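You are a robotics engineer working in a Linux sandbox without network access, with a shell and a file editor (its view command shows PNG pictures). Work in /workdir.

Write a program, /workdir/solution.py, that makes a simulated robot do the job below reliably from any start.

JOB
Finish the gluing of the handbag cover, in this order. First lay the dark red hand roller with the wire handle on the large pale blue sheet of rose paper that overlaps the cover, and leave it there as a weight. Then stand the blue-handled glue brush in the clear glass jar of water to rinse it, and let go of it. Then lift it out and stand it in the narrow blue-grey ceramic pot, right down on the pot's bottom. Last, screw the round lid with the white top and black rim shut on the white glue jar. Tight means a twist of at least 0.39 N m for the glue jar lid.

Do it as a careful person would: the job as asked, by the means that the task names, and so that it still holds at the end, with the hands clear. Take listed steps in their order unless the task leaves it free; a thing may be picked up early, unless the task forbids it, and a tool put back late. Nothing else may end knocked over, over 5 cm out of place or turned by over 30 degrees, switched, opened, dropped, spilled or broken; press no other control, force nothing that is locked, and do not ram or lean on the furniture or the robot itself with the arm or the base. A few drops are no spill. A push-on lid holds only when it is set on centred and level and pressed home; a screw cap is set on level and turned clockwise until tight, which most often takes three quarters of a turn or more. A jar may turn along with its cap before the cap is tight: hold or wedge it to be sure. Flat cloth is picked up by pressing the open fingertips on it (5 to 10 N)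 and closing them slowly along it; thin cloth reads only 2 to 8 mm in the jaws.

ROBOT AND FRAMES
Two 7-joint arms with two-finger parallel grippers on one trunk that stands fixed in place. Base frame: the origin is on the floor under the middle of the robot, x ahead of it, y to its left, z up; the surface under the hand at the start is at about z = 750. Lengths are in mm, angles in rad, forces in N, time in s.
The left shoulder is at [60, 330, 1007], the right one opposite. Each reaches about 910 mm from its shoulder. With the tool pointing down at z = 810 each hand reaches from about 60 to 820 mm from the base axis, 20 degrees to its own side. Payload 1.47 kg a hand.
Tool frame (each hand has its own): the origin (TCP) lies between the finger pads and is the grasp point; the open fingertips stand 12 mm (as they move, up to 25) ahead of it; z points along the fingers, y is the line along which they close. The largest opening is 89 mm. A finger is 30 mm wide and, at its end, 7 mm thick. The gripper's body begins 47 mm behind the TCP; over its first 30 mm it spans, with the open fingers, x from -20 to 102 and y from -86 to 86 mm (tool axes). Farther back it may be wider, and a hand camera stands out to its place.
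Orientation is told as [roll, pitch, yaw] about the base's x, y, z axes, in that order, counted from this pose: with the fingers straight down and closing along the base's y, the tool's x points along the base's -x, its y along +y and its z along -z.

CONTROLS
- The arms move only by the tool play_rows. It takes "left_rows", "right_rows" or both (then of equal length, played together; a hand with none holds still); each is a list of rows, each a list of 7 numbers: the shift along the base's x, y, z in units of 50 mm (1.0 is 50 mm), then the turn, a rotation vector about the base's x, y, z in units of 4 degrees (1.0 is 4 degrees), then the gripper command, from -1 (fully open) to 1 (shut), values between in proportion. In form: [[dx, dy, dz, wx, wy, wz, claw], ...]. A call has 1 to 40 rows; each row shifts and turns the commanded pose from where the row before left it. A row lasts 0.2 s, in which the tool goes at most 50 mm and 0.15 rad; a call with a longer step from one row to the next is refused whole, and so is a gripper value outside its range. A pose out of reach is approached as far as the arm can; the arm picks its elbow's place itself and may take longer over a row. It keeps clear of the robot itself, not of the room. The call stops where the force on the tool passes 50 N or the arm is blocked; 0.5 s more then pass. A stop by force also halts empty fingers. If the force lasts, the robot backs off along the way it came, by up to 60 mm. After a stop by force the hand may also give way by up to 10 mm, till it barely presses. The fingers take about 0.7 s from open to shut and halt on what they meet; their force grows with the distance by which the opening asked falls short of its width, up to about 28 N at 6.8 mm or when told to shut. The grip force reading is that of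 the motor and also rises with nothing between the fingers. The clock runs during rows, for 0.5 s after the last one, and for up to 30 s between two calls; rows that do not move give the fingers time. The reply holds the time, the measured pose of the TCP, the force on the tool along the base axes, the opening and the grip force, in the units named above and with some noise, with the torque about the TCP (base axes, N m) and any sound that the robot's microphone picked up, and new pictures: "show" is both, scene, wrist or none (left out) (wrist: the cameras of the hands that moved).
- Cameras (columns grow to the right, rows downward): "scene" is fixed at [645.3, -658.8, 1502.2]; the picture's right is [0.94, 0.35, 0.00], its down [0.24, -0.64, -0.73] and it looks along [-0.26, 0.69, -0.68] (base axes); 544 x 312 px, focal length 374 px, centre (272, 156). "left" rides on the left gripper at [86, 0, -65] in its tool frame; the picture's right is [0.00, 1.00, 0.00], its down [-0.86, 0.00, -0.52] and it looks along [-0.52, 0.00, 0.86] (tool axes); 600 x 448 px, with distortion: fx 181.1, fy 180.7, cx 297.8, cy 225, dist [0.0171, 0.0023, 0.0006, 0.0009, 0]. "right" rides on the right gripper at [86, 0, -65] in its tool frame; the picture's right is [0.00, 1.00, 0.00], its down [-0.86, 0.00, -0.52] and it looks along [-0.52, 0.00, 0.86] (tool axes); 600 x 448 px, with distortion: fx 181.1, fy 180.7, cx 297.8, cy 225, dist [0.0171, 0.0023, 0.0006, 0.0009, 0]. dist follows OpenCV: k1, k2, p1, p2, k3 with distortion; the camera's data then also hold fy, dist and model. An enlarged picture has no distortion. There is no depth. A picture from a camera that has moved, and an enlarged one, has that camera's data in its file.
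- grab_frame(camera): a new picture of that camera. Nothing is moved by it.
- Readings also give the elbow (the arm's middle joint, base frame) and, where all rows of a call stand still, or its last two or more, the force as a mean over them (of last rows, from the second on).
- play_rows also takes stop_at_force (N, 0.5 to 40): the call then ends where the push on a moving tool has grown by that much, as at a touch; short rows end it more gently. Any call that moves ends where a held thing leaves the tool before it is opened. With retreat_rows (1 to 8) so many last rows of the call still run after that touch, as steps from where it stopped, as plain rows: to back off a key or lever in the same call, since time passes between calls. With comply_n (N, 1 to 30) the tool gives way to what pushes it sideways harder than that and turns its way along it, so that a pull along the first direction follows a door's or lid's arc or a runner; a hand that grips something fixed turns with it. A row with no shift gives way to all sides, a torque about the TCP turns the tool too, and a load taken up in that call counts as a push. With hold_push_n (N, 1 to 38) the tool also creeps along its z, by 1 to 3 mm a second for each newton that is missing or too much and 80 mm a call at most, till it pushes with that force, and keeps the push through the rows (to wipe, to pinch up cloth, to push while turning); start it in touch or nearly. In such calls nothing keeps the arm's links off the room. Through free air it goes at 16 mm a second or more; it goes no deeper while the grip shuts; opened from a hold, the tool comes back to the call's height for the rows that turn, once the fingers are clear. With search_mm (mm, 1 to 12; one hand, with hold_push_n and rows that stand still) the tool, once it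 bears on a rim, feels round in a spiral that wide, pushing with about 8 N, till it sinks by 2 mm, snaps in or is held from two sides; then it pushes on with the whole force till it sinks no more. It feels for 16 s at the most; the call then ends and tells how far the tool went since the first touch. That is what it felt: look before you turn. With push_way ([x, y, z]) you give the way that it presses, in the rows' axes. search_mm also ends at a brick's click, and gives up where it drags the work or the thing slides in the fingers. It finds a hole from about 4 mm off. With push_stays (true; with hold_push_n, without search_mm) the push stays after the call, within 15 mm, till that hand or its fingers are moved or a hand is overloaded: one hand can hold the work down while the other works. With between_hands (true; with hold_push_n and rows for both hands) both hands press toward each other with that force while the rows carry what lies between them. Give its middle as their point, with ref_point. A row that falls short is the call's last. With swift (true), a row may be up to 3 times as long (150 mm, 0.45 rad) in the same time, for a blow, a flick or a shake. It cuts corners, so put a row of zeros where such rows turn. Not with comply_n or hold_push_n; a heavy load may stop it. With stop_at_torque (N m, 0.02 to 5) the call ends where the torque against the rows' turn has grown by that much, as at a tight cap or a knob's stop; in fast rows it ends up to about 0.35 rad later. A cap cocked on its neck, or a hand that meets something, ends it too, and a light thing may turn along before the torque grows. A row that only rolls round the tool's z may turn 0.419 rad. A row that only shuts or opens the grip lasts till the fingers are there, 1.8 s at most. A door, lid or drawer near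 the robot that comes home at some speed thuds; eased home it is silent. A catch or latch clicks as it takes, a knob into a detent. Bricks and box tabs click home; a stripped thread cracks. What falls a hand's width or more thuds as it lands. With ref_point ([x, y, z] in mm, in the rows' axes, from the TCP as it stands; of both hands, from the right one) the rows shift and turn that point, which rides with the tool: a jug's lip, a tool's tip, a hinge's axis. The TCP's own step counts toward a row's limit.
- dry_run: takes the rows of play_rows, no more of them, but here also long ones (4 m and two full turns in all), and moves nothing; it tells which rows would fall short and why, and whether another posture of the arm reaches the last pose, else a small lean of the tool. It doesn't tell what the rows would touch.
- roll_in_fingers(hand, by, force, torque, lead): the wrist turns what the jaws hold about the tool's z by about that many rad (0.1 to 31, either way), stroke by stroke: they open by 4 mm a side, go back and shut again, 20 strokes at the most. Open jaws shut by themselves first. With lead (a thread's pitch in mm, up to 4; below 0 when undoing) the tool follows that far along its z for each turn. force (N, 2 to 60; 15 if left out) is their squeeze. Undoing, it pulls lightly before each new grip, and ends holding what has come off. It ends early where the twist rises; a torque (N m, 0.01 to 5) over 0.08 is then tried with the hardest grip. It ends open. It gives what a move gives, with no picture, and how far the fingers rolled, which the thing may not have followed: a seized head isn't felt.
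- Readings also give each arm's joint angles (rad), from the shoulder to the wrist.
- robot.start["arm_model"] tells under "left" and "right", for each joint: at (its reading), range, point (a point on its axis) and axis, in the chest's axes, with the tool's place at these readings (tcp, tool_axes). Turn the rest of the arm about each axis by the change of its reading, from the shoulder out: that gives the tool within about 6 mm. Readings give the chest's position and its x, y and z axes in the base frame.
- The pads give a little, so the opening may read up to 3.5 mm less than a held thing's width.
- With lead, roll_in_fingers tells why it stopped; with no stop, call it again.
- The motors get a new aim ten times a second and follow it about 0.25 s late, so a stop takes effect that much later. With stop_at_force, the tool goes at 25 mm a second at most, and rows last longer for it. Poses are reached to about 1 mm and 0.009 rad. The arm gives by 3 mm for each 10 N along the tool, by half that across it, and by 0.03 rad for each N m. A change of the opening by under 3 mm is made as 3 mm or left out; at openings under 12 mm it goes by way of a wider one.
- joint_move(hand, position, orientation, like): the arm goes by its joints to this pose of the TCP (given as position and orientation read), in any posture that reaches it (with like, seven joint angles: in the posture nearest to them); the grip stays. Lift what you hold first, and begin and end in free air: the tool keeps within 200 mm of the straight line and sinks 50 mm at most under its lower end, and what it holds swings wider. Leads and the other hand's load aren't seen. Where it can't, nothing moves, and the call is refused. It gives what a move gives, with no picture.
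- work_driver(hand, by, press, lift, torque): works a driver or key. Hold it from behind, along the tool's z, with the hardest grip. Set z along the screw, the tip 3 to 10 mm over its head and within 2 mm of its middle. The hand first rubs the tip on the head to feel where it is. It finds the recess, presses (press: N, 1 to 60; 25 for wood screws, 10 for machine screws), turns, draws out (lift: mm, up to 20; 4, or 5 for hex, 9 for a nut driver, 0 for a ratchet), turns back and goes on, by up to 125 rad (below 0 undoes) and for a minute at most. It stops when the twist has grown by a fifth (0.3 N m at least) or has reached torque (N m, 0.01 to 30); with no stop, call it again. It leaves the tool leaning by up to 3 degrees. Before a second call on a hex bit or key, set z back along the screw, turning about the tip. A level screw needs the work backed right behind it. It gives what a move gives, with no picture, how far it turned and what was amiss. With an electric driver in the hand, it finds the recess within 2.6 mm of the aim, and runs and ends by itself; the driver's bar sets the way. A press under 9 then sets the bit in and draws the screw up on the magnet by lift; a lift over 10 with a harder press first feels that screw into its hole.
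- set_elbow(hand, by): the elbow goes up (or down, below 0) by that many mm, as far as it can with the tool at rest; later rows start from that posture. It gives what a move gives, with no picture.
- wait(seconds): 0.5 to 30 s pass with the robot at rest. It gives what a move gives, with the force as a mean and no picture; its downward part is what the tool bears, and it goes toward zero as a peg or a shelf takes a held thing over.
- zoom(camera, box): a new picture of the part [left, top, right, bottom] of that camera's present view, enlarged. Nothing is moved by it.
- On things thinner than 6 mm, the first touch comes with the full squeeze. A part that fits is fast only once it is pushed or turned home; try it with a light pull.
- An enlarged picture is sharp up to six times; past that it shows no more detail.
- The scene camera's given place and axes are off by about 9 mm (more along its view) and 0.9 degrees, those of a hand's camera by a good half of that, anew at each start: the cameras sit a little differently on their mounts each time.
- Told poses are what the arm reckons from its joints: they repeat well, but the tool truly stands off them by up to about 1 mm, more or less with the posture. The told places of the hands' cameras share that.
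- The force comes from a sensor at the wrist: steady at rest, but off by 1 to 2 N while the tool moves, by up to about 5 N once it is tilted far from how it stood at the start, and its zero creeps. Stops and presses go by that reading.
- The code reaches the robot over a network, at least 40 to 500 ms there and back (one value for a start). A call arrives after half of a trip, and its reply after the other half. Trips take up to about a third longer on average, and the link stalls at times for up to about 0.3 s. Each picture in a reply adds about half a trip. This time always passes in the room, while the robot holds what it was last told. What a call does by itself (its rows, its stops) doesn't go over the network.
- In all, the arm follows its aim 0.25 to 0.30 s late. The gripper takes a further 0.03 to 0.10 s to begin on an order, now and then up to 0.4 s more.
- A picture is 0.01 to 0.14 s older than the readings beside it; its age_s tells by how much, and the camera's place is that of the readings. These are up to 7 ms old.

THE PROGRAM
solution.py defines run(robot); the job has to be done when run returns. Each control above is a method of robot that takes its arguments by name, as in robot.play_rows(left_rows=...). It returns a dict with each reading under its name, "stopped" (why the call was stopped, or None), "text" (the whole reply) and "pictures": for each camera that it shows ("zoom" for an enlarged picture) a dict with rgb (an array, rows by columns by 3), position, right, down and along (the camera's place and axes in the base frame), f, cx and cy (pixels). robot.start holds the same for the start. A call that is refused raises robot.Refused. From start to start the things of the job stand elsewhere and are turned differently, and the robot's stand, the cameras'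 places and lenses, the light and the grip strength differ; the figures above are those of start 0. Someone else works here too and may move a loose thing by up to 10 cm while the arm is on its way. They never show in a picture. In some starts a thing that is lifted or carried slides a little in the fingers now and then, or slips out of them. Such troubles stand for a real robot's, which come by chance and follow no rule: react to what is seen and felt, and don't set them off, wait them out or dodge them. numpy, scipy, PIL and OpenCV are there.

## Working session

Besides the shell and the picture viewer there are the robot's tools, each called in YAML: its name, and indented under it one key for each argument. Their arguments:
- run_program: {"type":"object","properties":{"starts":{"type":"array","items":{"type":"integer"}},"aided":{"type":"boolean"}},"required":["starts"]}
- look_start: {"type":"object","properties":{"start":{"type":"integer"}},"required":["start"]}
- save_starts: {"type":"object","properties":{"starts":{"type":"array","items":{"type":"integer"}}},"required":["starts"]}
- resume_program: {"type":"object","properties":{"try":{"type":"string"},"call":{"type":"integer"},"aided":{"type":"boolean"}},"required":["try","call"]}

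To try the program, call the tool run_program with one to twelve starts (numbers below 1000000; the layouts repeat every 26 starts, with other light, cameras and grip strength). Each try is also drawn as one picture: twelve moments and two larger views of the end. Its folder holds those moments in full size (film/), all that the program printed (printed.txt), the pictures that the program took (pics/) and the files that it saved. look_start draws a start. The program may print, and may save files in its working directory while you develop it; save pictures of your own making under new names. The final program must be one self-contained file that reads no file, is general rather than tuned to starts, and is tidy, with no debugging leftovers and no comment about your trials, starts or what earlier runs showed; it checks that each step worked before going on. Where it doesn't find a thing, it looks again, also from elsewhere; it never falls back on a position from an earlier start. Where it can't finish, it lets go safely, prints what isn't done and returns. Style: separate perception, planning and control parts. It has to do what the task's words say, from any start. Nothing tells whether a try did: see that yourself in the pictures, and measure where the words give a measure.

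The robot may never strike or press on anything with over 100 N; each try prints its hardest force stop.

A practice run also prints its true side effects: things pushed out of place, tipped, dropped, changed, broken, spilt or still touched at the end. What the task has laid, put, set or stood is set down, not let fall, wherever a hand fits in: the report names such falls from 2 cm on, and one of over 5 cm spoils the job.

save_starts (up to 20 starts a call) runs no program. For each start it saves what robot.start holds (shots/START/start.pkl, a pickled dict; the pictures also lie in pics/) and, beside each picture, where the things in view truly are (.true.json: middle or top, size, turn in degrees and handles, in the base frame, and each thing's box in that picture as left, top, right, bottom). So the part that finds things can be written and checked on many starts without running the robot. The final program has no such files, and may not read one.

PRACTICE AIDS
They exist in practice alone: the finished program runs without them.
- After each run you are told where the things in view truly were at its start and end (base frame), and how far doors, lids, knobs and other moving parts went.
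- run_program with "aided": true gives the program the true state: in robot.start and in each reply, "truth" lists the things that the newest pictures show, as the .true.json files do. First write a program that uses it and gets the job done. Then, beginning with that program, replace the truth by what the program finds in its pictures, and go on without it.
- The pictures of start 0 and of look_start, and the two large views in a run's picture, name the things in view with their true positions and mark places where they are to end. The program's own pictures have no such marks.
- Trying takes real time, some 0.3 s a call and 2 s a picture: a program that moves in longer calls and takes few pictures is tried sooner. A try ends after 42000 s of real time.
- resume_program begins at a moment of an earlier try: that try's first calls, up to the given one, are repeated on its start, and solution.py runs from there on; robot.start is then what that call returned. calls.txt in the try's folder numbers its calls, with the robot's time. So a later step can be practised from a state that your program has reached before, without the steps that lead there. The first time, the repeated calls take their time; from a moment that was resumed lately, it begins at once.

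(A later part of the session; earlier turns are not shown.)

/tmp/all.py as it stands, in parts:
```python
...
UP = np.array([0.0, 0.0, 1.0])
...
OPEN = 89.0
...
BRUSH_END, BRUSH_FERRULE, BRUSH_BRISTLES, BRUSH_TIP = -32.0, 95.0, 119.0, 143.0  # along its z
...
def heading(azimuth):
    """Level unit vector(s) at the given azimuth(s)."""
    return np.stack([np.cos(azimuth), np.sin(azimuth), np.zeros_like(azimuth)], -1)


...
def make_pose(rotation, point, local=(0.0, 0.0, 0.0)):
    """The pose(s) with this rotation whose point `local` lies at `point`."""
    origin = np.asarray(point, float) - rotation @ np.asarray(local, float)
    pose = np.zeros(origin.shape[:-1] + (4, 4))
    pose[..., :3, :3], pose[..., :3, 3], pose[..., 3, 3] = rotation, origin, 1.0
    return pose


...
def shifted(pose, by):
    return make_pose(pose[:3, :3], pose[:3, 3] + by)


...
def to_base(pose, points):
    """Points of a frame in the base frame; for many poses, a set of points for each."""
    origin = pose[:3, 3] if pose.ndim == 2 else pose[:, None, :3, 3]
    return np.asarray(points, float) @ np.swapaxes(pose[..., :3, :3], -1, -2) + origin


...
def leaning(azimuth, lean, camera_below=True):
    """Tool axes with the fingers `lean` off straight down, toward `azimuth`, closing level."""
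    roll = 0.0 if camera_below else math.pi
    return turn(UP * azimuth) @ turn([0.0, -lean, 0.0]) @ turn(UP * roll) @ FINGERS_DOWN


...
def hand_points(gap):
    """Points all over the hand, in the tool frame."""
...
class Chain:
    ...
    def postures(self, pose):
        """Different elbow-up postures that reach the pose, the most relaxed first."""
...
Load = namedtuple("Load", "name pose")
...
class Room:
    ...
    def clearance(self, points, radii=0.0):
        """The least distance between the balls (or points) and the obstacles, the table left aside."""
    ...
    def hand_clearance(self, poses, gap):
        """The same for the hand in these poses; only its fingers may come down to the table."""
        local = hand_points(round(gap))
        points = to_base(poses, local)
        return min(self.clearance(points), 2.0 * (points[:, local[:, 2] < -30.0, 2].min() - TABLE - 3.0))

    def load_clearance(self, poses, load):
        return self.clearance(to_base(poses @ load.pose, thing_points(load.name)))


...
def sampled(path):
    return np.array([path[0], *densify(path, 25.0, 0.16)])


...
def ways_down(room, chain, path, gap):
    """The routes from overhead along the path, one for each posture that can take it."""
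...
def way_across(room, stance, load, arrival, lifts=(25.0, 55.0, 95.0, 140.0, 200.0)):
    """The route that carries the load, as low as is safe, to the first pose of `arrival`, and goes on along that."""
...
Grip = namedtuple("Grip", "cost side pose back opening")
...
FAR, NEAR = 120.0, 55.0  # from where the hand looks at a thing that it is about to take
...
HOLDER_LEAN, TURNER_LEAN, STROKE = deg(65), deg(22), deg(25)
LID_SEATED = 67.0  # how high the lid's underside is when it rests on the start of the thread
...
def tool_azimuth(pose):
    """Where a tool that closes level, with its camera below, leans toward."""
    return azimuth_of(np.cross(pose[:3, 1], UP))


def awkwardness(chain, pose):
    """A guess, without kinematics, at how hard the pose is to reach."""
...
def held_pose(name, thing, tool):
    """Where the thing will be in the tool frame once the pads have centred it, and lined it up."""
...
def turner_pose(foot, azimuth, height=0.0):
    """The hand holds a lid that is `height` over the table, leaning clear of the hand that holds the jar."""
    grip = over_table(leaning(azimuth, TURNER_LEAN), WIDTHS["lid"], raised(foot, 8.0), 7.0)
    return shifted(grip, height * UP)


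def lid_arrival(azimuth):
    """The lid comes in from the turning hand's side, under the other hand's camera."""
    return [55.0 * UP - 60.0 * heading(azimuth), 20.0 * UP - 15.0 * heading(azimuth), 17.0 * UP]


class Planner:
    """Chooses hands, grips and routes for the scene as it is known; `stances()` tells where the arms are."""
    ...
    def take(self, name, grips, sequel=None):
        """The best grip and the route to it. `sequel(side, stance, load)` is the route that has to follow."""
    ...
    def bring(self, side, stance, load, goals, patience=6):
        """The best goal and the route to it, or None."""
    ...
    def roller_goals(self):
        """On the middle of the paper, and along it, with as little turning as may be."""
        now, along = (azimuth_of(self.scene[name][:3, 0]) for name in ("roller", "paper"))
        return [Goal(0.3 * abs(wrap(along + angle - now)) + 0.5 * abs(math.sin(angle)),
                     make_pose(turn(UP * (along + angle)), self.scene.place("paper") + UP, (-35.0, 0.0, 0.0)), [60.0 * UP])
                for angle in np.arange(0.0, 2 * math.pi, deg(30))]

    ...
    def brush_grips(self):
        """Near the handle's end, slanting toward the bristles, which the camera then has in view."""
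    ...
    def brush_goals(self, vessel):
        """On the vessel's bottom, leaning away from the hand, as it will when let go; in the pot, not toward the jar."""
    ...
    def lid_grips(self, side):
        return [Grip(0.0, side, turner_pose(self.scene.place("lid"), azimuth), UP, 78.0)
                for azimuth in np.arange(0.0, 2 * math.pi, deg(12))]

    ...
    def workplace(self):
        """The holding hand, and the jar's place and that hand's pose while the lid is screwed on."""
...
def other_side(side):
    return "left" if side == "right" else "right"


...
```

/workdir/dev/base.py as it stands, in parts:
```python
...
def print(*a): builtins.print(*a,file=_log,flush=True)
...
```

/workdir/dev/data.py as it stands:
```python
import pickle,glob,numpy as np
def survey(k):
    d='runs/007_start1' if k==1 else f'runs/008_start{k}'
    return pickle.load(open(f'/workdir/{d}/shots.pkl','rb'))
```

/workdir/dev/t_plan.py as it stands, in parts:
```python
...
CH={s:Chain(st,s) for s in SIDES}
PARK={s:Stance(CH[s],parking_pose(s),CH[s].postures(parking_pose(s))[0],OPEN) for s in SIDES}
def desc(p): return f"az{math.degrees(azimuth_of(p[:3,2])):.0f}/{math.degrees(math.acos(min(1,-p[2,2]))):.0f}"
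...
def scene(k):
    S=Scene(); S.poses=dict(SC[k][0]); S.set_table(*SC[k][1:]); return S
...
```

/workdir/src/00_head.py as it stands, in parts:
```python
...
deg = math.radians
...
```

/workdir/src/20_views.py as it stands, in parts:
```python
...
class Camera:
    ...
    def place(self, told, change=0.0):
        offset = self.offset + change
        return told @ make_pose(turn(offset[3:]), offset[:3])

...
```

```bash
cd /workdir; cat src/20_views* src/22_shapes* src/24_fitting*
```

```text
# =============================================================================
# Perception
# =============================================================================

def ramp(value, zero, one):
    return np.clip((value - zero) / (one - zero), 0.0, 1.0)


def table_grid(low, high, step):
    """Points of the table between two corners, as an array indexed by x, then y."""
    xs, ys = (np.arange(a, b, step) for a, b in zip(low, high))
    return raised(np.stack(np.meshgrid(xs, ys, indexing="ij"), -1))


class Camera:
    """A hand's camera. It sits a little off its told place, by a shift and a turn in its own axes."""

    PLAY = np.array([4.0, 4.0, 7.0, 0.009, 0.009, 0.009])

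    def __init__(self):
        self.offset = np.zeros(6)
        self.wood = None

    def place(self, told, change=0.0):
        offset = self.offset + change
        return told @ make_pose(turn(offset[3:]), offset[:3])

    def wood_among(self, colours):
        """The colour of the table's wood, which is the warmest one around, among these of a picture."""
        coolness = np.log(colours[:, 2] / colours[:, 0])
        warmest = np.percentile(coolness, 15) if self.wood is None else math.log(self.wood[2] / self.wood[0])
        wooden = colours[np.abs(coolness - warmest) < 0.2]
        if len(wooden) > 30:
            self.wood = np.median(wooden, 0)
        return self.wood


class View:
    """A picture, with the geometry that ties its pixels to the base frame."""

    def __init__(self, picture, camera, tool, gap):
        self.rgb, self.camera, self.tool, self.gap = picture["rgb"], camera, tool, gap
        self.focal = np.array([picture["f"], picture.get("fy", picture["f"])])
        self.centre = np.array([picture["cx"], picture["cy"]])
        self.lens = np.array(picture.get("dist", np.zeros(5)), float)
        axes = np.array([picture["right"], picture["down"], picture["along"]]).T
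        self.told = make_pose(turn(turn_vector(axes)), picture["position"])
        self.refresh()

    def refresh(self):
        """Take over what is now known of the camera's place."""
        self.pose = self.camera.place(self.told)
        self.eye = self.pose[:3, 3]
        self.unhidden = np.ones(self.rgb.shape[:2], np.float32)
        for corners in box_corners(hand_boxes(self.gap)[:11] + [[-2.0], [2.0]]):
            corners[:, 2] = np.maximum(corners[:, 2], -72.0)
            outline = cv2.convexHull(np.round(self.project(to_base(self.tool, corners))).astype(np.int32))
            cv2.fillConvexPoly(self.unhidden, outline, 0.0)

    def project(self, points):
        """Pixels of the points; far outside the picture for those that are not ahead of the camera."""
        local = to_local(self.pose, points).astype(np.float32)
        depth = np.maximum(local[..., 2], 1e-3)
        x, y = np.clip(local[..., 0] / depth, -4, 4), np.clip(local[..., 1] / depth, -4, 4)
        k1, k2, p1, p2, k3 = self.lens.tolist()
        (fx, fy), (cx, cy) = self.focal.tolist(), self.centre.tolist()
        r2 = x * x + y * y
        radial = 1 + r2 * (k1 + r2 * (k2 + r2 * k3))
        return np.stack([cx + fx * (x * radial + 2 * p1 * x * y + p2 * (r2 + 2 * x * x)),
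                         cy + fy * (y * radial + 2 * p2 * x * y + p1 * (r2 + 2 * y * y))], -1) - 0.5

    def read(self, points, *images):
        """The images (of this view's size) where the points show in them; zero outside."""
        pixels = self.project(points).reshape(-1, 2)
        rows = np.pad(pixels, ((0, 1024 - len(pixels) % 1024), (0, 0))).reshape(-1, 1024, 2)
        return [cv2.remap(image, rows, None, cv2.INTER_LINEAR).reshape((-1,) + image.shape[2:])[:len(pixels)]
                .reshape(np.shape(points)[:-1] + image.shape[2:]) for image in images]

    @cached_property
    def colours(self):
        """Maps of how well each pixel fits the things' colours, all judged against the table's wood."""
        smooth = cv2.GaussianBlur(self.rgb.astype(np.float32) + 8.0, (0, 0), 0.6)
        samples, seen = self.read(table_grid(*WORK_AREA, 8.0), smooth, self.unhidden)
        r, g, b = np.moveaxis(smooth / self.camera.wood_among(samples[seen > 0.99]), -1, 0)
        blue, green, light = np.log(b / r), np.log(g / np.sqrt(r * b)), np.log(r * g * b) / 3
        solid = ramp(blue, 0.15, 0.7)
        red = ramp(green, -0.3, -0.55)
        not_wood = np.maximum(ramp(blue, 0.1, 0.35), red)
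        streak = cv2.morphologyEx(light, cv2.MORPH_BLACKHAT, np.ones((11, 11), np.uint8))
        pale = ramp(light, 0.25, 0.5) * ramp(blue, 1.6, 1.45)
        paper = pale * ramp(blue, 0.95, 1.15)
        return {
            "tint": b - r,
            "blush": r - g,
            "not wood": not_wood,
            "clutter": not_wood * (1.0 - paper),
            "wire": np.maximum(not_wood * ramp(blue, 1.15, 1.0), ramp(blue, 0.9, 1.0) * ramp(streak, 0.08, 0.25)),
            "solid": solid,
            "red": red,
            "paper": paper,
            "lid": pale * ramp(blue, 0.8, 1.0),
            "grey": solid * ramp(blue, 1.15, 1.0),
            "jar": solid * ramp(blue, 1.1, 0.98),
            "pot": ramp(blue, 0.92, 1.06) * ramp(light, 0.4, 0.0),
            "water": ramp(blue, 0.12, 0.35) * ramp(blue, 0.95, 0.75) * ramp(np.abs(light), 0.5, 0.3),
            "handle": ramp(blue, 0.7, 1.45) * ramp(light, 0.75, 0.55),
            "blue": ramp(blue, 0.95, 1.4),
        }
# A shape tells how a thing looks from `eye`, for many poses at once. A patch is a set of points that
# have a colour, or lack it. An edge is a stretch of outline with that colour up to `depth` inside of
# it and not outside; the colour map `step` falls right at the edge.
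Patch = namedtuple("Patch", "colour points lacking", defaults=[False])
Edge = namedtuple("Edge", "colour step points outward depth")


def flat_edge(colour, step, poses, points, outward, eye, depth):
    """An edge of a face that lies across the thing's z."""
    points = to_base(poses, points)
    tangents = np.cross(UP, outward) @ np.swapaxes(poses[:, :3, :3], 1, 2)
    return Edge(colour, step, points, unit(np.cross(points - eye, tangents)), depth)


def rod_sides(colour, step, centres, way, radii, eye):
    """Both sides of a round rod."""
    side = unit(np.cross(way[:, None], centres - eye))
    outward, radii = np.hstack([side, -side]), np.tile(radii, 2)
    return Edge(colour, step, np.hstack([centres, centres]) + radii[:, None] * outward, outward, radii)


def rod_end(colour, step, centres, way, radius, eye):
    """The flat end of a round rod that points along `way`."""
    ray = unit(centres - eye)
    side = unit(np.cross(way, ray))
    outward = np.cross(ray, side)
    rim = centres + radius * unit(outward - way * np.sum(outward * way, 1, keepdims=True))
    points = rim[:, None] + np.array([[-0.2], [0.0], [0.2]]) * radius * side[:, None]
    return Edge(colour, step, points, np.repeat(outward[:, None], 3, 1), 10.0)


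def joined(*edges):
    """Edges of the same colour as one."""
    depth = np.concatenate([np.broadcast_to(edge.depth, edge.points.shape[1]) for edge in edges])
    return edges[0]._replace(points=np.hstack([edge.points for edge in edges]),
                             outward=np.hstack([edge.outward for edge in edges]), depth=depth)


class Shape:
    """The defaults suit a round thing: how to search for it on the table, and what score proves it."""

    spacing, headings, convincing = 5.0, [0.0], 0.3
    lying, anchor = np.eye(3), np.zeros(3)  # its axes at heading 0; the point that a search grid places
    height = 0.0  # of that point

    @property
    def freedoms(self):
        return np.diag([30.0, 30.0, 0.0, 0.0, 0.0, 0.5])[[0, 1, 5] if len(self.headings) > 1 else [0, 1]]

    def laid(self, spots, azimuth):
        return make_pose(turn(UP * azimuth) @ self.lying, raised(spots, self.height), self.anchor)


class VesselShape(Shape):
    """An upright round thing, given by its radii at some heights; `inner` is the colour in its mouth."""

    def __init__(self, inner, outer, profile, convincing):
        self.inner, self.outer, self.convincing = inner, outer, convincing
        self.heights, self.radii = np.array(profile).T

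    def patches(self, poses):
        return [Patch(self.inner, to_base(poses, self.heights[-1] * UP + 0.55 * self.radii[-1] * circle(6))),
                Patch(self.outer, to_base(poses, along_z([0.1, 0.35, 0.6]) * self.heights[-1]))]

    def edges(self, poses, eye):
        feet, around = poses[:, :3, 3], circle(24)
        growth = 1.0 / np.maximum(eye[2] - TABLE - self.heights, 5.0)
        widest = ((((feet - eye) @ around.T)[..., None] + self.radii) * growth).argmax(-1)
        arcs = feet[:, None] + self.radii[widest, None] * around + along_z(self.heights[widest])
        away = (feet - eye)[:, :2]
        swing = np.arccos(-self.radii[0] / np.maximum(np.linalg.norm(away, axis=1, keepdims=True), self.radii[0]))
        sides = heading(np.arctan2(away[:, 1:], away[:, :1]) + swing * np.repeat([-1.0, 1.0], 4))
        walls = feet[:, None] + self.radii[0] * sides + along_z([0.2, 0.4, 0.6, 0.8] * 2) * self.heights[1]
        return [joined(Edge(self.outer, "tint", arcs, unit(np.cross(arcs - eye, np.cross(UP, around))), 15.0),
                       Edge(self.outer, "tint", walls, sides, 15.0))]


class LidShape(Shape):
    convincing = 0.45

    def patches(self, poses):
        return [Patch("lid", to_base(poses, LID_HEIGHT * UP + 0.6 * LID_TOP_RADIUS * circle(8))),
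                Patch("lid", to_base(poses, LID_HEIGHT * UP + 1.2 * LID_RADIUS * circle(8)), lacking=True)]

    def edges(self, poses, eye):
        return [flat_edge("lid", "tint", poses, LID_HEIGHT * UP + LID_TOP_RADIUS * circle(32), circle(32), eye, 15.0)]


class PaperShape(Shape):
    spacing, headings, convincing = 12.0, np.arange(0.0, math.pi, deg(6)), 0.45

    def patches(self, poses):
        return [Patch("paper", to_base(poses, np.vstack([35.0 * circle(8), 62.0 * circle(12)])))]

    def edges(self, poses, eye):
        outward = np.repeat(circle(4), 10, 0)
        square = outward + np.cross(UP, outward) * np.tile(np.linspace(-0.88, 0.88, 10), 4)[:, None]
        return [flat_edge("paper", "tint", poses, square * [*PAPER_SIZE / 2, 0.0] + 0.6 * UP, outward, eye, 30.0)]


class RollerShape(Shape):
    headings, convincing = np.arange(0.0, 2 * math.pi, deg(6)), 0.15

    def patches(self, poses):
        return [Patch("red", to_base(poses, ROLLER_RADIUS * UP + 4.0 * circle(4)))]

    def edges(self, poses, eye):
        axle = to_base(poses, [(0.0, y, ROLLER_RADIUS) for y in np.linspace(-28.0, 28.0, 7)])
        across = poses[:, :3, 1]
        rubber = joined(rod_sides("red", "blush", axle[:, 1:-1], across, np.full(5, 10.0), eye),
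                        rod_end("red", "blush", axle[:, 0], -across, 2.0, eye),
                        rod_end("red", "blush", axle[:, -1], across, 2.0, eye))
        wire = np.array([(-x, side * (1.2 + 0.085 * x), 9.5 - 0.075 * x) for side in (-1, 1) for x in range(32, 95, 8)])
        return [rubber, flat_edge("wire", "wire", poses, wire, np.sign(wire * [0, 1, 0]), eye, 1.7)]


class BrushShape(Shape):
    """The brush, or only its handle up to `shown` along its z."""

    headings, convincing = np.arange(0.0, 2 * math.pi, deg(5)), 0.15
    lying, anchor, height = turn([0.0, deg(92.5), 0.0]), along_z(63.0), 7.0

    def __init__(self, shown=BRUSH_TIP):
        self.shown = shown

    def patches(self, poses):
        spots = to_base(poses, [self.anchor])
        return [Patch("handle", spots), Patch("handle", spots + 20.0 * circle(8), lacking=True)] * (self.shown > 90)

    def edges(self, poses, eye):
        way = poses[:, :3, 2]
        along = np.linspace(BRUSH_END + 6.0, min(self.shown, BRUSH_FERRULE) - 6.0, 12)
        end, ferrule, bristles = np.moveaxis(to_base(poses, along_z([BRUSH_END, BRUSH_FERRULE, BRUSH_BRISTLES])), 1, 0)
        sides = rod_sides("handle", "handle", to_base(poses, along_z(along)), way, np.interp(along, *BRUSH_PROFILE), eye)
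        handle = [sides, rod_end("handle", "handle", end, -way, 3.0, eye)]
        if self.shown < BRUSH_TIP:
            return [joined(*handle)]
        head = rod_sides("grey", "solid", to_base(poses, along_z([101.0, 107.0, 113.0])), way, np.full(3, 8.0), eye)
        return [joined(*handle, rod_end("handle", "blue", ferrule, way, 5.0, eye)),
                joined(head, rod_end("grey", "solid", bristles, way, 5.0, eye))]


SHAPES = {
    "paper": PaperShape(),
    "lid": LidShape(),
    "roller": RollerShape(),
    "brush": BrushShape(),
    "glass": VesselShape("water", "water", [(3.0, 33.0), (43.0, 33.0)], 0.2),
    "pot": VesselShape("pot", "solid", [(0.0, 26.0), (85.0, 26.0)], 0.3),
    "jar": VesselShape("jar", "solid", [(0.0, 33.0), (55.0, 33.0), (74.0, 27.3)], 0.4),
}


EDGE_NOISE = 0.002  # rad, as seen from the camera

# A fit changes a thing's pose only by its freedoms: twists, each as large as it may well be off.
Fit = namedtuple("Fit", "shape pose freedoms")
Finding = namedtuple("Finding", "pose score")


def pooled(readings):
    """The mean over the points and the views, made smaller where little of them is seen."""
    values, weights = np.moveaxis(np.array(readings), 1, 0)
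    return (values * weights).sum((0, 2)) / np.maximum(weights.sum((0, 2)), 0.5 * values.shape[2])


def patch_scores(views, shape, poses):
    def reading(view, patch):
        colour, seen = view.read(patch.points, view.colours[patch.colour], view.unhidden)
        return 1.0 - colour if patch.lacking else colour, seen

    return [pooled([reading(view, patch) for view in views]) for patch in shape.patches(poses)]


def edge_scores(views, shape, poses, margin):
    """For each edge: how much more of its colour lies `margin` inside of it than that far outside."""
    def reading(view, edge):
        reach = np.maximum(margin, 1.6 * np.linalg.norm(edge.points - view.eye, axis=-1) / view.focal[0])
        offsets = np.stack([-np.minimum(reach, edge.depth), reach])[..., None]
        colour, seen = view.read(edge.points + offsets * edge.outward, view.colours[edge.colour], view.unhidden)
        return colour[0] - colour[1], seen[0] * seen[1]

    readings = [[reading(view, edge) for edge in shape.edges(poses, view.eye)] for view in views]
    return [pooled(of_edge) for of_edge in zip(*readings)]


def scores(views, shape, poses, margin=3.0):
    """From 0 to 1: how well the views show the thing in each pose."""
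    parts = patch_scores(views, shape, poses) + edge_scores(views, shape, poses, margin)
    return np.prod(np.maximum(parts, 0.01), 0)


def trace_edges(view, shape, pose, reach):
    """Look across the outline for its true place: planes through the eye, in its axes, and their weights."""
    planes, weights = [], []
    for edge in shape.edges(pose[None], view.eye):
        points, outward = edge.points[0], edge.outward[0]
        pixel = np.linalg.norm(points - view.eye, axis=1) / view.focal[0]
        offsets = np.maximum(reach, 3.5 * pixel)[:, None] * np.linspace(-1.0, 1.0, 31)
        step, colour, seen = view.read(points[:, None] + offsets[..., None] * outward[:, None],
                                       view.colours[edge.step], view.colours[edge.colour], view.unhidden)
        fall = ndimage.gaussian_filter1d(-np.diff(step), 1.0, mode="nearest")
        inner = ndimage.maximum_filter1d(colour, 10, origin=4)
        outer = ndimage.minimum_filter1d(colour, 10, origin=-5)
        clarity = np.maximum(inner[:, :-1] - outer[:, 1:], 0.0)
        rows, peak = np.arange(len(points)), (fall * clarity).argmax(1)
        share = np.maximum(fall - 0.5 * fall[rows, peak, None], 0.0) * (np.abs(np.arange(30) - peak[:, None]) < 7)
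        offset = (share * (offsets[:, 1:] + offsets[:, :-1]) / 2).sum(1) / (share.sum(1) + 1e-9)
        ray = unit(points + offset[:, None] * outward - view.eye)
        planes.append(unit(outward - ray * np.sum(outward * ray, 1, keepdims=True)) @ view.pose[:3, :3])
        weights.append(ramp(clarity[rows, peak], 0.2, 0.6) * (seen.min(1) > 0.99) * (peak > 0) * (peak < 29))
    return np.vstack(planes), np.concatenate(weights)


def edge_misses(camera_pose, shape, poses, planes):
    """For each pose of the thing: the angles by which its outline misses the planes."""
    points = np.hstack([edge.points for edge in shape.edges(poses, camera_pose[:3, 3])])
    return np.sum(unit(to_local(camera_pose, points)) * planes, -1)


def robust_step(misses, slopes, weights, tolerance, drift):
    """The change of the unknowns that best removes the misses and their drift, with outliers discounted."""
    change = np.zeros(len(drift))
    for _ in range(8):
        trust = weights / (1 + ((misses + slopes @ change) / tolerance) ** 2) / EDGE_NOISE ** 2
        change = -np.linalg.solve((slopes.T * trust) @ slopes + np.eye(len(drift)), (slopes.T * trust) @ misses + drift)
    return change


def settle(views, fits, reaches, cameras=()):
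    """The things' poses that fit the edges seen; the places of `cameras` are fitted along with them."""
    ends = np.cumsum([6] * len(cameras) + [len(fit.freedoms) for fit in fits])
    columns = [slice(*pair) for pair in zip([0, *ends], ends)]
    unknown = np.zeros(ends[-1])
    for camera, column in zip(cameras, columns):
        unknown[column] = camera.offset / camera.PLAY
    tiny = 0.003
    for reach in reaches:
        misses, slopes, weights = [], [], []
        for view, (fit, column) in itertools.product(views, zip(fits, columns[len(cameras):])):
            trials = unknown[column] + tiny * np.eye(len(fit.freedoms) + 1)[:, 1:]
            poses = nudged(fit.pose, trials @ fit.freedoms)
            planes, weight = trace_edges(view, fit.shape, poses[0], reach)
            miss = edge_misses(view.pose, fit.shape, poses, planes)
            slope = np.zeros((len(weight), len(unknown)))
            slope[:, column] = (miss[1:] - miss[0]).T / tiny
            if view.camera in cameras:
                moved = [edge_misses(view.camera.place(view.told, tiny * step), fit.shape, poses[:1], planes)[0]
                         for step in np.diag(Camera.PLAY)]
                slope[:, columns[cameras.index(view.camera)]] = (moved - miss[0]).T / tiny
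            misses.append(miss[0])
            slopes.append(slope)
            weights.append(weight)
        nearest = min(distance(view.eye, fit.pose[:3, 3]) for view in views for fit in fits)
        tolerance = max(EDGE_NOISE, 0.25 * reach / nearest)
        unknown += robust_step(np.concatenate(misses), np.vstack(slopes), np.concatenate(weights), tolerance, unknown)
        for camera, column in zip(cameras, columns):
            camera.offset = unknown[column] * camera.PLAY
        for view in views if cameras else ():
            view.refresh()
    return [nudged(fit.pose, unknown[column] @ fit.freedoms) for fit, column in zip(fits, columns[len(cameras):])]


def best_finding(views, shape, poses, freedoms, margin=3.0):
    """Settle the most promising of the poses, and tell the best one."""
    rough = scores(views, shape, poses, max(margin, 6.0))
    findings = []
    while len(findings) < 4 and rough.max() > 0.6 * max([0.0, *(finding.score for finding in findings)]):
        start = poses[rough.argmax()]
        rough[np.linalg.norm((poses - start)[:, :3] * [80.0, 80.0, 80.0, 1.0], axis=(1, 2)) < 20.0] = 0.0
        pose, = settle(views, [Fit(shape, start, freedoms)], (margin + 6.0, margin + 3.0, margin))
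        findings.append(Finding(pose, scores(views, shape, pose[None], margin)[0]))
    return max(findings, key=lambda finding: finding.score)


def find_on_table(views, shape, low, high, margin=3.0):
    """The pose on the table, between two corners, in which the views best show the thing."""
    spots = table_grid(low, high, shape.spacing).reshape(-1, 3)
    promise = np.prod(patch_scores(views, shape, shape.laid(spots, 0.0)), 0)
    spots = spots[np.argsort(-promise)[:min(np.sum(promise >= 0.5 * promise.max()), 8000 // len(shape.headings))]]
    poses = np.vstack([shape.laid(spots, azimuth) for azimuth in shape.headings])
    return best_finding(views, shape, poses, shape.freedoms, margin)


def find_near(views, shape, pose, freedoms, counts):
    """The pose in which the views best show the thing; each freedom is searched in `counts` steps each way."""
    steps = [np.linspace(-1.0, 1.0, 2 * count + 1) * (count > 0) for count in counts]
    return best_finding(views, shape, nudged(pose, np.array(list(itertools.product(*steps))) @ freedoms), freedoms)


def calibrate(views):
    """Find how the cameras sit, by making all views agree on the outlines of the things."""
    cameras = list(dict.fromkeys(view.camera for view in views))
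    for names, margin, reaches in ((("paper", "lid"), 12.0, (25, 18, 12, 8)),
                                   (("paper", "lid", "pot", "jar", "brush"), 6.0, (10, 6, 4, 3))):
        findings = {SHAPES[name]: find_on_table(views, SHAPES[name], *WORK_AREA, margin) for name in names}
        fits = [Fit(shape, pose, shape.freedoms) for shape, (pose, score) in findings.items() if score > shape.convincing]
        if fits:
            settle(views, fits, reaches, cameras)
```

```bash
cd /workdir; cat src/26_scene*; cat dev/lib.py dev/t_plan.py dev/c1.py dev/show.sh; ls runs | tail -20
```

```text
def map_table(views, things, step):
    """For each cell of the work area: how far it is from the table's edge, and how high clutter stands on it."""
    grid = table_grid(*WORK_AREA, step)

    def witnesses(points, colour):
        """How many views see the points, and how many of these see bare ground there."""
        maps = [view.read(points, cv2.dilate(view.colours[colour], np.ones((2, 2))), view.unhidden) for view in views]
        filled, seen = np.moveaxis(np.array(maps), 1, 0)
        return (seen > 0.99).sum(0), ((seen > 0.99) & (filled < 0.4)).sum(0)

    seen, bare = witnesses(grid, "not wood")
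    wooden = ndimage.binary_opening((bare > 0.6 * seen), iterations=2)
    table = np.zeros(wooden.shape, np.uint8)
    cv2.fillConvexPoly(table, cv2.convexHull(cv2.findNonZero(wooden.astype(np.uint8))), 1)
    inland = ndimage.distance_transform_edt(table) * step
    standing = (inland > 10.0) & (seen > 0)
    for name, pose in things.items():
        standing &= thing_distance(name, pose, grid + 6.0 * UP) > 9.0
    heights = np.zeros(standing.shape)
    for level in np.arange(3.0, 160.0, step):
        if not standing.any():
            break
        seen, bare = witnesses(grid[standing] + level * UP, "clutter")
        standing[standing] = (seen > 0) & (bare == 0)
        heights[standing] = level + step / 2
    return inland, heights


def find_standing_brush(views, name, foot):
    """The brush, standing in the vessel that has this name and its foot there."""
    vessel = VESSELS[name]
    tips = foot + VESSEL_FLOOR * UP + (vessel.mouth - 6.0) * np.vstack([[0.0] * 3, 0.5 * circle(6), circle(12)])
    rests = foot + vessel.height * UP + (vessel.mouth - 6.0) * np.vstack([0.4 * circle(8), circle(24)])
    poses = np.array([make_pose(turn(turn_between(-UP, tip - rest)) @ FINGERS_DOWN, tip, BRUSH_TIP * UP)
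                      for tip in tips for rest in rests])
    freedoms = np.diag([10.0, 10.0, 6.0, 0.1, 0.1, 0.0])[:5]
    return best_finding(views, BrushShape(shown=85.0 if name == "glass" else 55.0), poses, freedoms)


def find_lid_on_jar(views, foot):
    pose = make_pose(np.eye(3), foot + (VESSELS["jar"].height - 8.0) * UP)
    return find_near(views, SHAPES["lid"], pose, np.diag([4.0, 4.0, 8.0, 0.08, 0.08, 0.0])[:5], (1, 1, 2, 0, 0))


def find_held(views, name, tool, pose):
    """A thing in the fingers. It can have slid along the pads and turned about the line between them."""
    x, y, z = tool[:3, :3].T
    nil = np.zeros(3)
    if name == "brush":
        shifts = [20.0 * pose[:3, 2], 6.0 * pose[:3, 0], 2.0 * y]
        turns, counts = [0.5 * y, 0.02 * pose[:3, 0]], (4, 1, 0, 12, 0)
    else:
        shifts, turns, counts = [9.0 * x, 6.0 * z, 2.0 * y], [0.3 * y], (3, 2, 0, 3)
    freedoms = np.array([[*shift, *nil] for shift in shifts] + [[*nil, *vector] for vector in turns])
    return find_near(views, SHAPES[name], pose, freedoms, counts)


class Scene:
    """What is known of the table: the poses of the job's things, and the clutter around them."""

    CELL = 5.0
    ORDER = ("paper", "glass", "pot", "jar", "roller", "brush", "lid")

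    def __init__(self):
        self.poses = {}
        self.inland = self.clutter = None

    def __getitem__(self, name):
        if name not in self.poses:
            raise Setback(f"the {name} is not to be seen")
        return self.poses[name]

    def place(self, name):
        return self[name][:3, 3]

    def survey(self, views):
        """Take everything in anew."""
        self.poses = {}
        for name in self.ORDER:
            finding = self._find(views, name, *WORK_AREA)
            if finding.score > SHAPES[name].convincing:
                self.poses[name] = finding.pose
        self.set_table(*map_table(views, self.poses, self.CELL))

    def set_table(self, inland, heights):
        self.inland = inland
        levels = np.arange(0.0, 220.0, self.CELL)
        self.clutter = (ndimage.distance_transform_edt(levels >= heights[..., None]) * self.CELL).astype(np.float32)

    def _find(self, views, name, low, high):
        findings = [find_on_table(views, SHAPES[name], low, high)]
        if name == "brush":
            findings += [find_standing_brush(views, vessel, self.place(vessel))
                         for vessel in ("glass", "pot") if vessel in self.poses and findings[0].score < 0.25]
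        if name == "lid" and "jar" in self.poses:
            findings.append(find_lid_on_jar(views, self.place("jar")))
        return max(findings, key=lambda finding: finding.score)

    def review(self, views, name):
        """Look for the thing where it was, and then around there. How far it has moved; None if it is not seen."""
        shape, before = SHAPES[name], self[name]
        vessel = self.vessel_of_brush() if name == "brush" else None
        if vessel:
            self.review(views, vessel)
            finding = find_standing_brush(views, vessel, self.place(vessel))
        else:
            finding = best_finding(views, shape, before[None], shape.freedoms)
            if finding.score < 1.5 * shape.convincing:
                around = find_on_table(views, shape, before[:2, 3] - 140.0, before[:2, 3] + 140.0)
                finding = around if around.score > 1.3 * finding.score else finding
        if finding.score < shape.convincing:
            return None
        if name == self.vessel_of_brush():
            self.poses["brush"] = shifted(self["brush"], finding.pose[:3, 3] - before[:3, 3])
        self.poses[name] = finding.pose
        return distance(finding.pose[:3, 3], before[:3, 3])

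    def clutter_distance(self, points):
        cells = (points - [*WORK_AREA[0], TABLE]) / self.CELL
        within = np.clip(cells, 0, np.array(self.clutter.shape) - 1)
        nearest = ndimage.map_coordinates(self.clutter, np.moveaxis(within, -1, 0), order=1)
        return nearest + np.linalg.norm(cells - within, axis=-1) * self.CELL - self.CELL / 2

    def has_room_for_jar(self, spot):
        """Whether the spot is bare table, well away from the edge and from everything else."""
        cell = (spot[:2, None] - np.reshape(WORK_AREA[0], (2, 1))) / self.CELL
        gaps = [thing_distance(name, pose, spot + 5.0 * UP) for name, pose in self.poses.items() if name != "jar"]
        return (ndimage.map_coordinates(self.inland, cell, order=1)[0] > 60.0
                and min(self.clutter_distance(spot[None])[0], *gaps) > 50.0
                and np.any(np.abs(to_local(self["paper"], spot)[:2]) > PAPER_SIZE / 2 + 40.0))

    def roller_on_paper(self):
        ends = to_local(self["paper"], to_base(self["roller"], [(0, -35, 0), (0, 35, 0), (-70, 0, 0)]))
        return bool(np.all(np.abs(ends[:, :2]) < PAPER_SIZE / 2))

    def vessel_of_brush(self):
        """The name of the vessel on whose bottom the brush stands, if any."""
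        for name in ("glass", "pot"):
            if name in self.poses and "brush" in self.poses and self["brush"][2, 2] < -0.7:
                tip = to_base(self["brush"], BRUSH_TIP * UP) - self.place(name)
                if np.linalg.norm(tip[:2]) < VESSELS[name].radius + 6.0 and tip[2] < VESSEL_FLOOR + 14.0:
                    return name
        return None

    def lid_on_jar(self):
        return distance(self.place("lid"), self.place("jar") + (VESSELS["jar"].height - 8.0) * UP) < 12.0


import glob,sys,pickle,time
sys.path.insert(0,'/workdir/dev')
src=''.join(open(f).read()+'\n\n' for f in sorted(glob.glob('/workdir/src/*.py')))
exec(compile(src,'/tmp/all.py','exec')); open('/tmp/all.py','w').write(src)
from data import survey
from viz import save
def views_of(k,mounts=None,n=6):
    C={s:Camera() for s in SIDES}
    if mounts is not None:
        for s in C: C[s].offset=np.array(mounts[s])
    return [View(x['pic'],C[x['side']],x['pose'],x['gap']) for x in survey(k)[:n]]
def truth_of(k):
    T={}
    for x in survey(k):
        for t in x['truth']:
            if t['name']=='brush pot' and 'centre' not in t: continue
            T.setdefault(t['name'],t)
    return T
_truth_of=truth_of
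def truth_of(k):
    """Truth with the things that were out of view filled in from another layout by the table's shift."""
    T=_truth_of(k)
    for j in range(13):
        U=_truth_of(j) if j!=k else T
        d=np.array(T['rose paper']['centre'])-U['rose paper']['centre']
        for n,t in U.items():
            if n not in T and 'centre' in t: T[n]=dict(t,centre=(np.array(t['centre'])+d).tolist())
    return T
import os
if not os.path.exists('/workdir/dev/truth.pkl'): pickle.dump({k:truth_of(k) for k in range(13)},open('/workdir/dev/truth.pkl','wb'))
TRUTH=pickle.load(open('/workdir/dev/truth.pkl','rb')); truth_of=TRUTH.get

def true_poses(k):
    T=truth_of(k); b=T['glue brush']['centre']; L=lambda n,p,a=0: SHAPES[n].laid(np.array(p[:2],float),a)
    return dict(paper=L('paper',np.mean(T['rose paper']['corners'],0),deg(9.7)),lid=L('lid',T['glue jar lid']['centre']),roller=L('roller',T['brayer roller']['centre'],deg(12.5)),
        brush=L('brush',[b[0],b[1]+7.5],deg(90)),glass=L('glass',T['rinsing jar']['centre']),pot=L('pot',T['brush pot']['centre']),jar=L('jar',T['glue jar']['centre']))
def perr(n,p,t):
    a=turn_vector(p[:3,:3]@t[:3,:3].T)[2]; e=(p-t)[:2,3]
    return e if len(SHAPES[n].headings)==1 else np.r_[e,np.degrees(wrap(a*2)/2 if n=='paper' else a)]
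np.set_printoptions(precision=1,suppress=True,linewidth=190)
def overlay(v,shape,p,field=None,size=300,radius=None):
    E=shape.edges(p[None],v.eye); uv=v.project(np.vstack([e.points[0] for e in E]))
    c=(uv.max(0)+uv.min(0))/2; r=radius or max(12,(uv.max(0)-uv.min(0)).max()*0.7); s=size/2/r
    A=np.array([[s,0,size/2-s*c[0]],[0,s,size/2-s*c[1]]],float)
    F=v.rgb if field is None else np.dstack([np.clip(v.colours[field]*255,0,255).astype(np.uint8)]*3)
    im=cv2.warpAffine((F*(0.6+0.4*v.unhidden[...,None])).astype(np.uint8),A,(size,size),flags=cv2.INTER_CUBIC)
    for e,col in zip(E,[(255,0,0),(0,255,0),(0,255,255),(255,0,255)]):
        for a,b in zip(v.project(e.points[0]),v.project(e.points[0]+3*e.outward[0])):
            a=tuple(np.round(a*s+A[:,2]).astype(int)); b=tuple(np.round(b*s+A[:,2]).astype(int)); cv2.circle(im,a,2,col,-1); cv2.line(im,a,b,col,1)
    return im
from lib import *
SC=pickle.load(open('scenes.pkl','rb')); st=pickle.load(open('/workdir/shots/0/start.pkl','rb'))
CH={s:Chain(st,s) for s in SIDES}
PARK={s:Stance(CH[s],parking_pose(s),CH[s].postures(parking_pose(s))[0],OPEN) for s in SIDES}
def desc(p): return f"az{math.degrees(azimuth_of(p[:3,2])):.0f}/{math.degrees(math.acos(min(1,-p[2,2]))):.0f}"
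def simulate(S,verbose=True):
    ST=dict(PARK); P=Planner(S,lambda:ST); out=[]; t=[time.time()]
    def note(x): t.append(time.time()); out.append(f"{x} ({t[-1]-t[-2]:.0f}s)")
    def move(name,grips,goals,sequel):
        g,r=P.take(name,grips,sequel); load=Load(name,held_pose(name,S[name],g.pose)); ST[g.side]=r.end._replace(gap=WIDTHS[name])
        if name=='brush' and S.vessel_of_brush():
            u=P.brush_upright(g.pose,load); ST[g.side]=follow(P.room(g.side,'brush'),ST[g.side],[u,shifted(u,95*UP)]).end
        goal,r2=P.deliver(g.side,load,goals); S.poses[name]=goal.pose
        note(f"{name} {g.side[0]} {desc(g.pose)} {r.cost:.1f} > {desc(r2.path[-1])} +{r2.path[0][2,3]-ST[g.side].pose[2,3]:.0f} {r2.cost:.1f}")
        ST[g.side]=PARK[g.side]; return goal,r2,g
    def fall(v,goal,lean,aside):
        az=tool_azimuth(goal.pose); S.poses['brush']=make_pose(leaning(az,-lean),S.place(v)+8*UP-aside*heading(az),BRUSH_TIP*UP)
    try:
        G=P.roller_goals(); move('roller',P.roller_grips(),G,P.then_to(G))
        G=P.brush_goals('glass'); goal,_,_=move('brush',P.brush_grips(),G,P.then_to(G)); fall('glass',goal,deg(31),24)
        G=P.brush_goals('pot'); goal,_,_=move('brush',P.brush_grips(),G,P.brush_out_then_to(G)); fall('pot',goal,deg(21),14)
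        side,pose,spot=P.workplace(); d=distance(spot,S.place('jar')); note(f"work {side[0]} {desc(pose)} d{d:.0f}")
        if d>1:
            G=[Goal(0,pose@held_pose('jar',S['jar'],pose)*0+make_pose(np.eye(3),spot),[8*UP])]
            def seq(sd,stance,load): return P.then_to([Goal(0,pose@load.pose,[8*UP])])(sd,stance,load)
            g,r=P.take('jar',P.jar_grips(side),seq); load=Load('jar',held_pose('jar',S['jar'],g.pose)); ST[side]=r.end._replace(gap=64.5)
            goal,r2=P.deliver(side,load,[Goal(0,pose@load.pose,[8*UP])]); ST[side]=r2.end; S.poses['jar']=make_pose(np.eye(3),spot); note(f"jar {desc(g.pose)} {r.cost:.1f}")
        else:
            g,r=P.take('jar',[Grip(0,side,pose,UP,OPEN)]); ST[side]=r.end._replace(gap=64.5)
        T=other_side(side); azt=tool_azimuth(ST[side].pose)
        def goals(load): return [Goal(0,turner_pose(S.place('jar'),azt+STROKE,LID_SEATED)@load.pose,lid_arrival(azt))]
        g,r=P.take('lid',P.lid_grips(T),lambda sd,stance,load:P.then_to(goals(load))(sd,stance,load)); load=Load('lid',held_pose('lid',S['lid'],g.pose)); ST[T]=r.end._replace(gap=61)
        goal,r2=P.deliver(T,load,goals(load)); note(f"lid {desc(g.pose)} {r.cost:.1f} +{r2.path[0][2,3]-ST[T].pose[2,3]:.0f} {r2.cost:.1f} q7={r2.end.joints[6]:.1f}")
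    except Setback as e: note('FAIL '+str(e))
    return ' | '.join(out)
def scene(k):
    S=Scene(); S.poses=dict(SC[k][0]); S.set_table(*SC[k][1:]); return S
if __name__=='__main__':
    for k in map(int,sys.argv[1:]): print(k,simulate(scene(k)),flush=True)
import pickle
def run(robot):
    link=Link(robot); H={s:Hand(link,s) for s in SIDES}; out=[]; log=open('log.txt','w')
    def go(h,pose):
        for q in h.chain.postures(pose)[:3]:
            ok=h.jump(pose,q); print(h.side,ok,np.round(q,2),np.round(h.joints,2),link.readings['t'],file=log,flush=True)
            if ok: return
    def park(h):
        s=SIDES[h.side]; go(h,make_pose(leaning(-s*deg(55),deg(20)),[270,s*520,1120]))
    def shot(h,tag):
        r=link.call('grab_frame',camera=h.side)
        out.append(dict(tag=tag,side=h.side,pic=r['pictures'][h.side],pose=h.pose,gap=h.gap,joints={s:H[s].joints for s in H},truth=r.get('truth')))
    for h in H.values(): park(h)
    for h in H.values():
        s=SIDES[h.side]
        for az,lean,back in ((-0,0,170),(115,-18,90),(225,8,200)):
            az=s*deg(az); cam=np.array([470,s*170,1130])-heading(az)*back
            go(h,make_pose(leaning(az,deg(lean)),cam,[86,0,-65])); shot(h,'survey')
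        park(h)
    shot(H['left'],'park'); shot(H['right'],'park')
    r=robot.dry_run(left_rows=[[2,0,0,0,0,0,-1],[20,0,0,0,0,0,-1]]); print(r,file=log)
    r=robot.dry_run(left_rows=[[2,0,0,0,0,0,-1]]); print(r,file=log)
    pickle.dump(out,open('shots.pkl','wb'))
#!/bin/bash
d=$(ls -d /workdir/runs/* | tail -1); [ -n "$1" ] && d=$(ls -d /workdir/runs/$1*|tail -1)
echo $d; grep -v "joints allow" $d/log.txt | sed 's/ q \[[^]]*\]//; s/.size.: \[[^]]*\], //; s/, /,/g; s/ None$//; s/stopped in row/STOP/' | cut -c1-${2:-160}
002_start0
003_start0
004_start0
005_start0
006_start0
007_start1
008_start0
008_start10
008_start11
008_start12
008_start2
008_start3
008_start4
008_start5
008_start6
008_start7
008_start8
008_start9
```

View /workdir/start0/pics/000_scene.png

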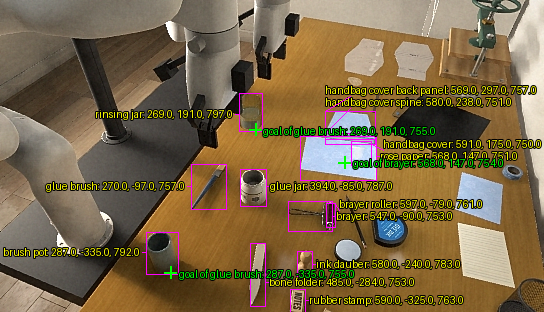

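```bash
cd /workdir/dev; cat > t_lid.py <<'EOF'
from t_plan import *
k=int(sys.argv[1]); S=scene(k); ST=dict(PARK); P=Planner(S,lambda:ST)
S.poses['roller']=P.roller_goals()[0].pose
S.poses['brush']=make_pose(leaning(0,-deg(21)),S.place('pot')+8*UP-14*heading(0.),BRUSH_TIP*UP)
side,pose,spot=P.workplace(); print(side,desc(pose),spot,S.place('jar'),S.place('lid'))
S.poses['jar']=make_pose(np.eye(3),spot)
g,r=P.take('jar',[Grip(0,side,pose,UP,OPEN)]); ST[side]=r.end._replace(gap=64.5)
T=other_side(side); azt=tool_azimuth(ST[side].pose); print('azt',math.degrees(azt))
room=P.room(T,'lid')
for g in P.lid_grips(T):
    path=[shifted(g.pose,l*UP) for l in (FAR,0)]
    c=room.hand_clearance(g.pose[None],78)
    R=ways_down(room,CH[T],path,78)
    s=f"{desc(g.pose)} clr {c:.1f} routes {[round(r.cost,1) for r in R]}"
    if R:
        load=Load('lid',held_pose('lid',S['lid'],g.pose))
        goal=turner_pose(S.place('jar'),azt+STROKE,LID_SEATED)
        arr=[shifted(goal,x) for x in (*lid_arrival(azt),0.)]
        s+=f" arriving {room.hand_clearance(sampled(arr),61):.1f} load {room.load_clearance(np.array(arr[:1]),load):.1f}"
        w=way_across(room,R[0].end._replace(gap=61),load,arr); s+=f" {w and w.cost}"
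    print(s)
EOF
python t_lid.py 0
```

```text
left az-90/65 [393.7 -84.7 750. ] [393.7 -84.7 750. ] [ 659.  -162.9  750. ]
azt 89.99999999999999
az0/22 clr 8.2 routes [np.float64(1.6), np.float64(1.6), np.float64(2.8)] arriving -2.1 load 48.0 None
az12/22 clr 15.8 routes [np.float64(1.9), np.float64(1.1)] arriving -2.1 load 48.0 None
az24/22 clr 9.6 routes [np.float64(1.8), np.float64(2.0), np.float64(1.5)] arriving -2.1 load 48.0 None
az36/22 clr -2.5 routes []
az48/22 clr -2.5 routes []
az60/22 clr 11.3 routes [np.float64(1.1), np.float64(1.1), np.float64(1.2)] arriving -2.1 load 48.0 None
az72/22 clr 20.4 routes [np.float64(0.4), np.float64(0.4), np.float64(0.4)] arriving -2.1 load 48.0 None
az84/22 clr 11.9 routes [np.float64(1.0), np.float64(1.1), np.float64(1.1)] arriving -2.1 load 48.0 None
az96/22 clr 5.3 routes [np.float64(1.8), np.float64(1.8), np.float64(1.9)] arriving -2.1 load 48.0 None
az108/22 clr 0.5 routes []
az120/22 clr -2.3 routes []
az132/22 clr -2.5 routes []
az144/22 clr -2.5 routes []
az156/22 clr -1.1 routes []
az168/22 clr 7.2 routes [np.float64(3.1), np.float64(3.2)] arriving -2.1 load 48.0 None
az-180/22 clr 13.1 routes []
az-168/22 clr 18.0 routes []
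az-156/22 clr 16.8 routes []
az-144/22 clr 0.2 routes []
az-132/22 clr -2.5 routes []
az-120/22 clr -2.5 routes []
az-108/22 clr 4.5 routes [np.float64(1.9), np.float64(2.0), np.float64(2.0)] arriving -2.1 load 48.0 None
az-96/22 clr 16.8 routes [np.float64(0.6), np.float64(0.6), np.float64(0.7)] arriving -2.1 load 48.0 None
az-84/22 clr 10.8 routes [np.float64(1.1), np.float64(1.1), np.float64(1.3)] arriving -2.1 load 48.0 None
az-72/22 clr 4.3 routes [np.float64(1.9), np.float64(1.9), np.float64(2.1)] arriving -2.1 load 48.0 None
az-60/22 clr -2.5 routes []
az-48/22 clr -2.5 routes []
az-36/22 clr -1.1 routes []
az-24/22 clr -0.4 routes []
az-12/22 clr 0.3 routes []
```

```bash
cd /workdir/dev; cat > t_br.py <<'EOF'
from t_plan import *
for k in map(int,sys.argv[1:]):
    S=scene(k); ST=dict(PARK); P=Planner(S,lambda:ST)
    S.poses['roller']=P.roller_goals()[0].pose
    print(k,{n:S.place(n)[:2].round() for n in ('brush','glass','pot','jar')})
    G=P.brush_goals('glass')
    for g in P.brush_grips():
        room=P.room(g.side,'brush')
        path=[shifted(g.pose,l*UP) for l in (FAR,0)]
        c=room.hand_clearance(g.pose[None],32)
        pts=to_base(g.pose,hand_points(32))
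        R=ways_down(room,CH[g.side],path,32)
        s=f"  {g.side[0]} {desc(g.pose)} awk {awkwardness(CH[g.side],g.pose):.1f} clr {c:.1f} ({room.clearance(pts):.1f}) post {len(CH[g.side].postures(g.pose))} routes {[float(round(r.cost,1)) for r in R]}"
        load=Load('brush',held_pose('brush',S['brush'],g.pose))
        for r in R:
            t=time.time(); w=P.bring(g.side,r.end._replace(gap=8.8),load,G,2)
            s+=f" | {w and (desc(w[1].path[-1]),float(round(w[1].cost,1)),round(w[1].path[0][2,3]-g.pose[2,3]))} {time.time()-t:.0f}s"
        print(s)
EOF
python t_br.py 0 1 2
```

```text
0 {'brush': array([ 269., -154.]), 'glass': array([270., 191.]), 'pot': array([ 286., -335.]), 'jar': array([394., -85.])}
  l az89/45 awk 1.7 clr 20.9 (20.9) post 0 routes []
  r az89/45 awk 0.6 clr 20.9 (20.9) post 6 routes [1.3, 1.3, 1.6] | None 3s | ('az40/25', 2.8, 55) 1s | ('az40/25', 2.4, 140) 1s
  l az89/30 awk 1.2 clr 44.8 (44.8) post 3 routes [0.3, 0.4, 1.0] | ('az-120/41', 1.7, 200) 0s | ('az-120/41', 2.2, 200) 0s | ('az-120/41', 2.3, 200) 0s
  r az89/30 awk 0.5 clr 44.8 (44.8) post 5 routes [1.0, 1.2, 1.3] | None 2s | ('az40/41', 2.3, 140) 1s | ('az40/41', 2.3, 140) 1s
  l az89/15 awk 0.6 clr 58.4 (58.4) post 3 routes [0.2, 0.3, 0.8] | ('az40/55', 2.1, 200) 0s | ('az40/55', 2.4, 140) 0s | ('az-100/55', 2.4, 200) 0s
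  r az89/15 awk 0.3 clr 58.4 (58.4) post 6 routes [1.0, 1.0, 1.1] | ('az20/55', 2.1, 200) 1s | ('az20/55', 2.1, 200) 1s | ('az20/55', 2.1, 200) 1s
  l az0/0 awk 0.2 clr 49.3 (49.3) post 5 routes [0.1, 0.3, 0.7] | ('az40/70', 2.1, 140) 0s | ('az40/70', 2.3, 140) 0s | ('az-100/70', 2.1, 200) 0s
  r az0/0 awk 0.2 clr 49.3 (49.3) post 5 routes [0.6, 0.6, 0.6] | ('az20/70', 1.5, 200) 1s | ('az20/70', 1.5, 200) 1s | ('az20/70', 1.6, 200) 1s
1 {'brush': array([ 318., -155.]), 'glass': array([281.,  64.]), 'pot': array([ 404., -178.]), 'jar': array([442.,  36.])}
  l az90/45 awk 1.8 clr -5.5 (-5.5) post 0 routes []
  r az90/45 awk 0.3 clr -5.5 (-5.5) post 9 routes []
  l az90/30 awk 1.3 clr -7.5 (-7.5) post 4 routes []
  r az90/30 awk 0.2 clr -7.5 (-7.5) post 7 routes []
  l az90/15 awk 0.8 clr -7.7 (-7.7) post 3 routes []
  r az90/15 awk 0.2 clr -7.7 (-7.7) post 5 routes []
  l az0/0 awk 0.2 clr -2.4 (-2.4) post 5 routes []
  r az0/0 awk 0.2 clr -2.4 (-2.4) post 6 routes []
2 {'brush': array([ 269., -155.]), 'glass': array([389., 222.]), 'pot': array([ 210., -262.]), 'jar': array([ 380., -101.])}
  l az90/45 awk 1.7 clr -14.3 (-14.3) post 0 routes []
  r az90/45 awk 0.6 clr -14.3 (-14.3) post 6 routes []
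  l az90/30 awk 1.2 clr 4.7 (4.7) post 3 routes [2.2, 2.1, 2.8] | ('az-60/40', 1.7, 200) 0s | ('az40/40', 2.1, 140) 1s | ('az-60/40', 1.9, 200) 0s
  r az90/30 awk 0.5 clr 4.7 (4.7) post 5 routes [2.8, 3.0, 3.0] | None 2s | ('az20/41', 2.2, 140) 1s | ('az20/41', 2.3, 140) 1s
  l az90/15 awk 0.6 clr 25.7 (25.7) post 3 routes [0.4, 0.4, 0.9] | ('az20/55', 2.4, 140) 0s | ('az40/55', 2.0, 140) 1s | ('az20/55', 2.3, 140) 0s
  r az90/15 awk 0.3 clr 25.7 (25.7) post 6 routes [1.0, 1.0, 1.1] | ('az20/55', 2.0, 140) 1s | ('az20/55', 2.0, 140) 1s | ('az60/55', 2.2, 140) 1s
  l az0/0 awk 0.2 clr 30.3 (30.3) post 5 routes [0.1, 0.3, 0.8] | ('az20/70', 2.6, 140) 0s | ('az20/70', 2.8, 140) 0s | ('az20/70', 2.6, 140) 0s
  r az0/0 awk 0.2 clr 30.3 (30.3) post 5 routes [0.6, 0.6, 0.6] | ('az20/70', 1.5, 140) 1s | ('az20/70', 1.5, 140) 1s | ('az20/70', 2.2, 200) 1s
```

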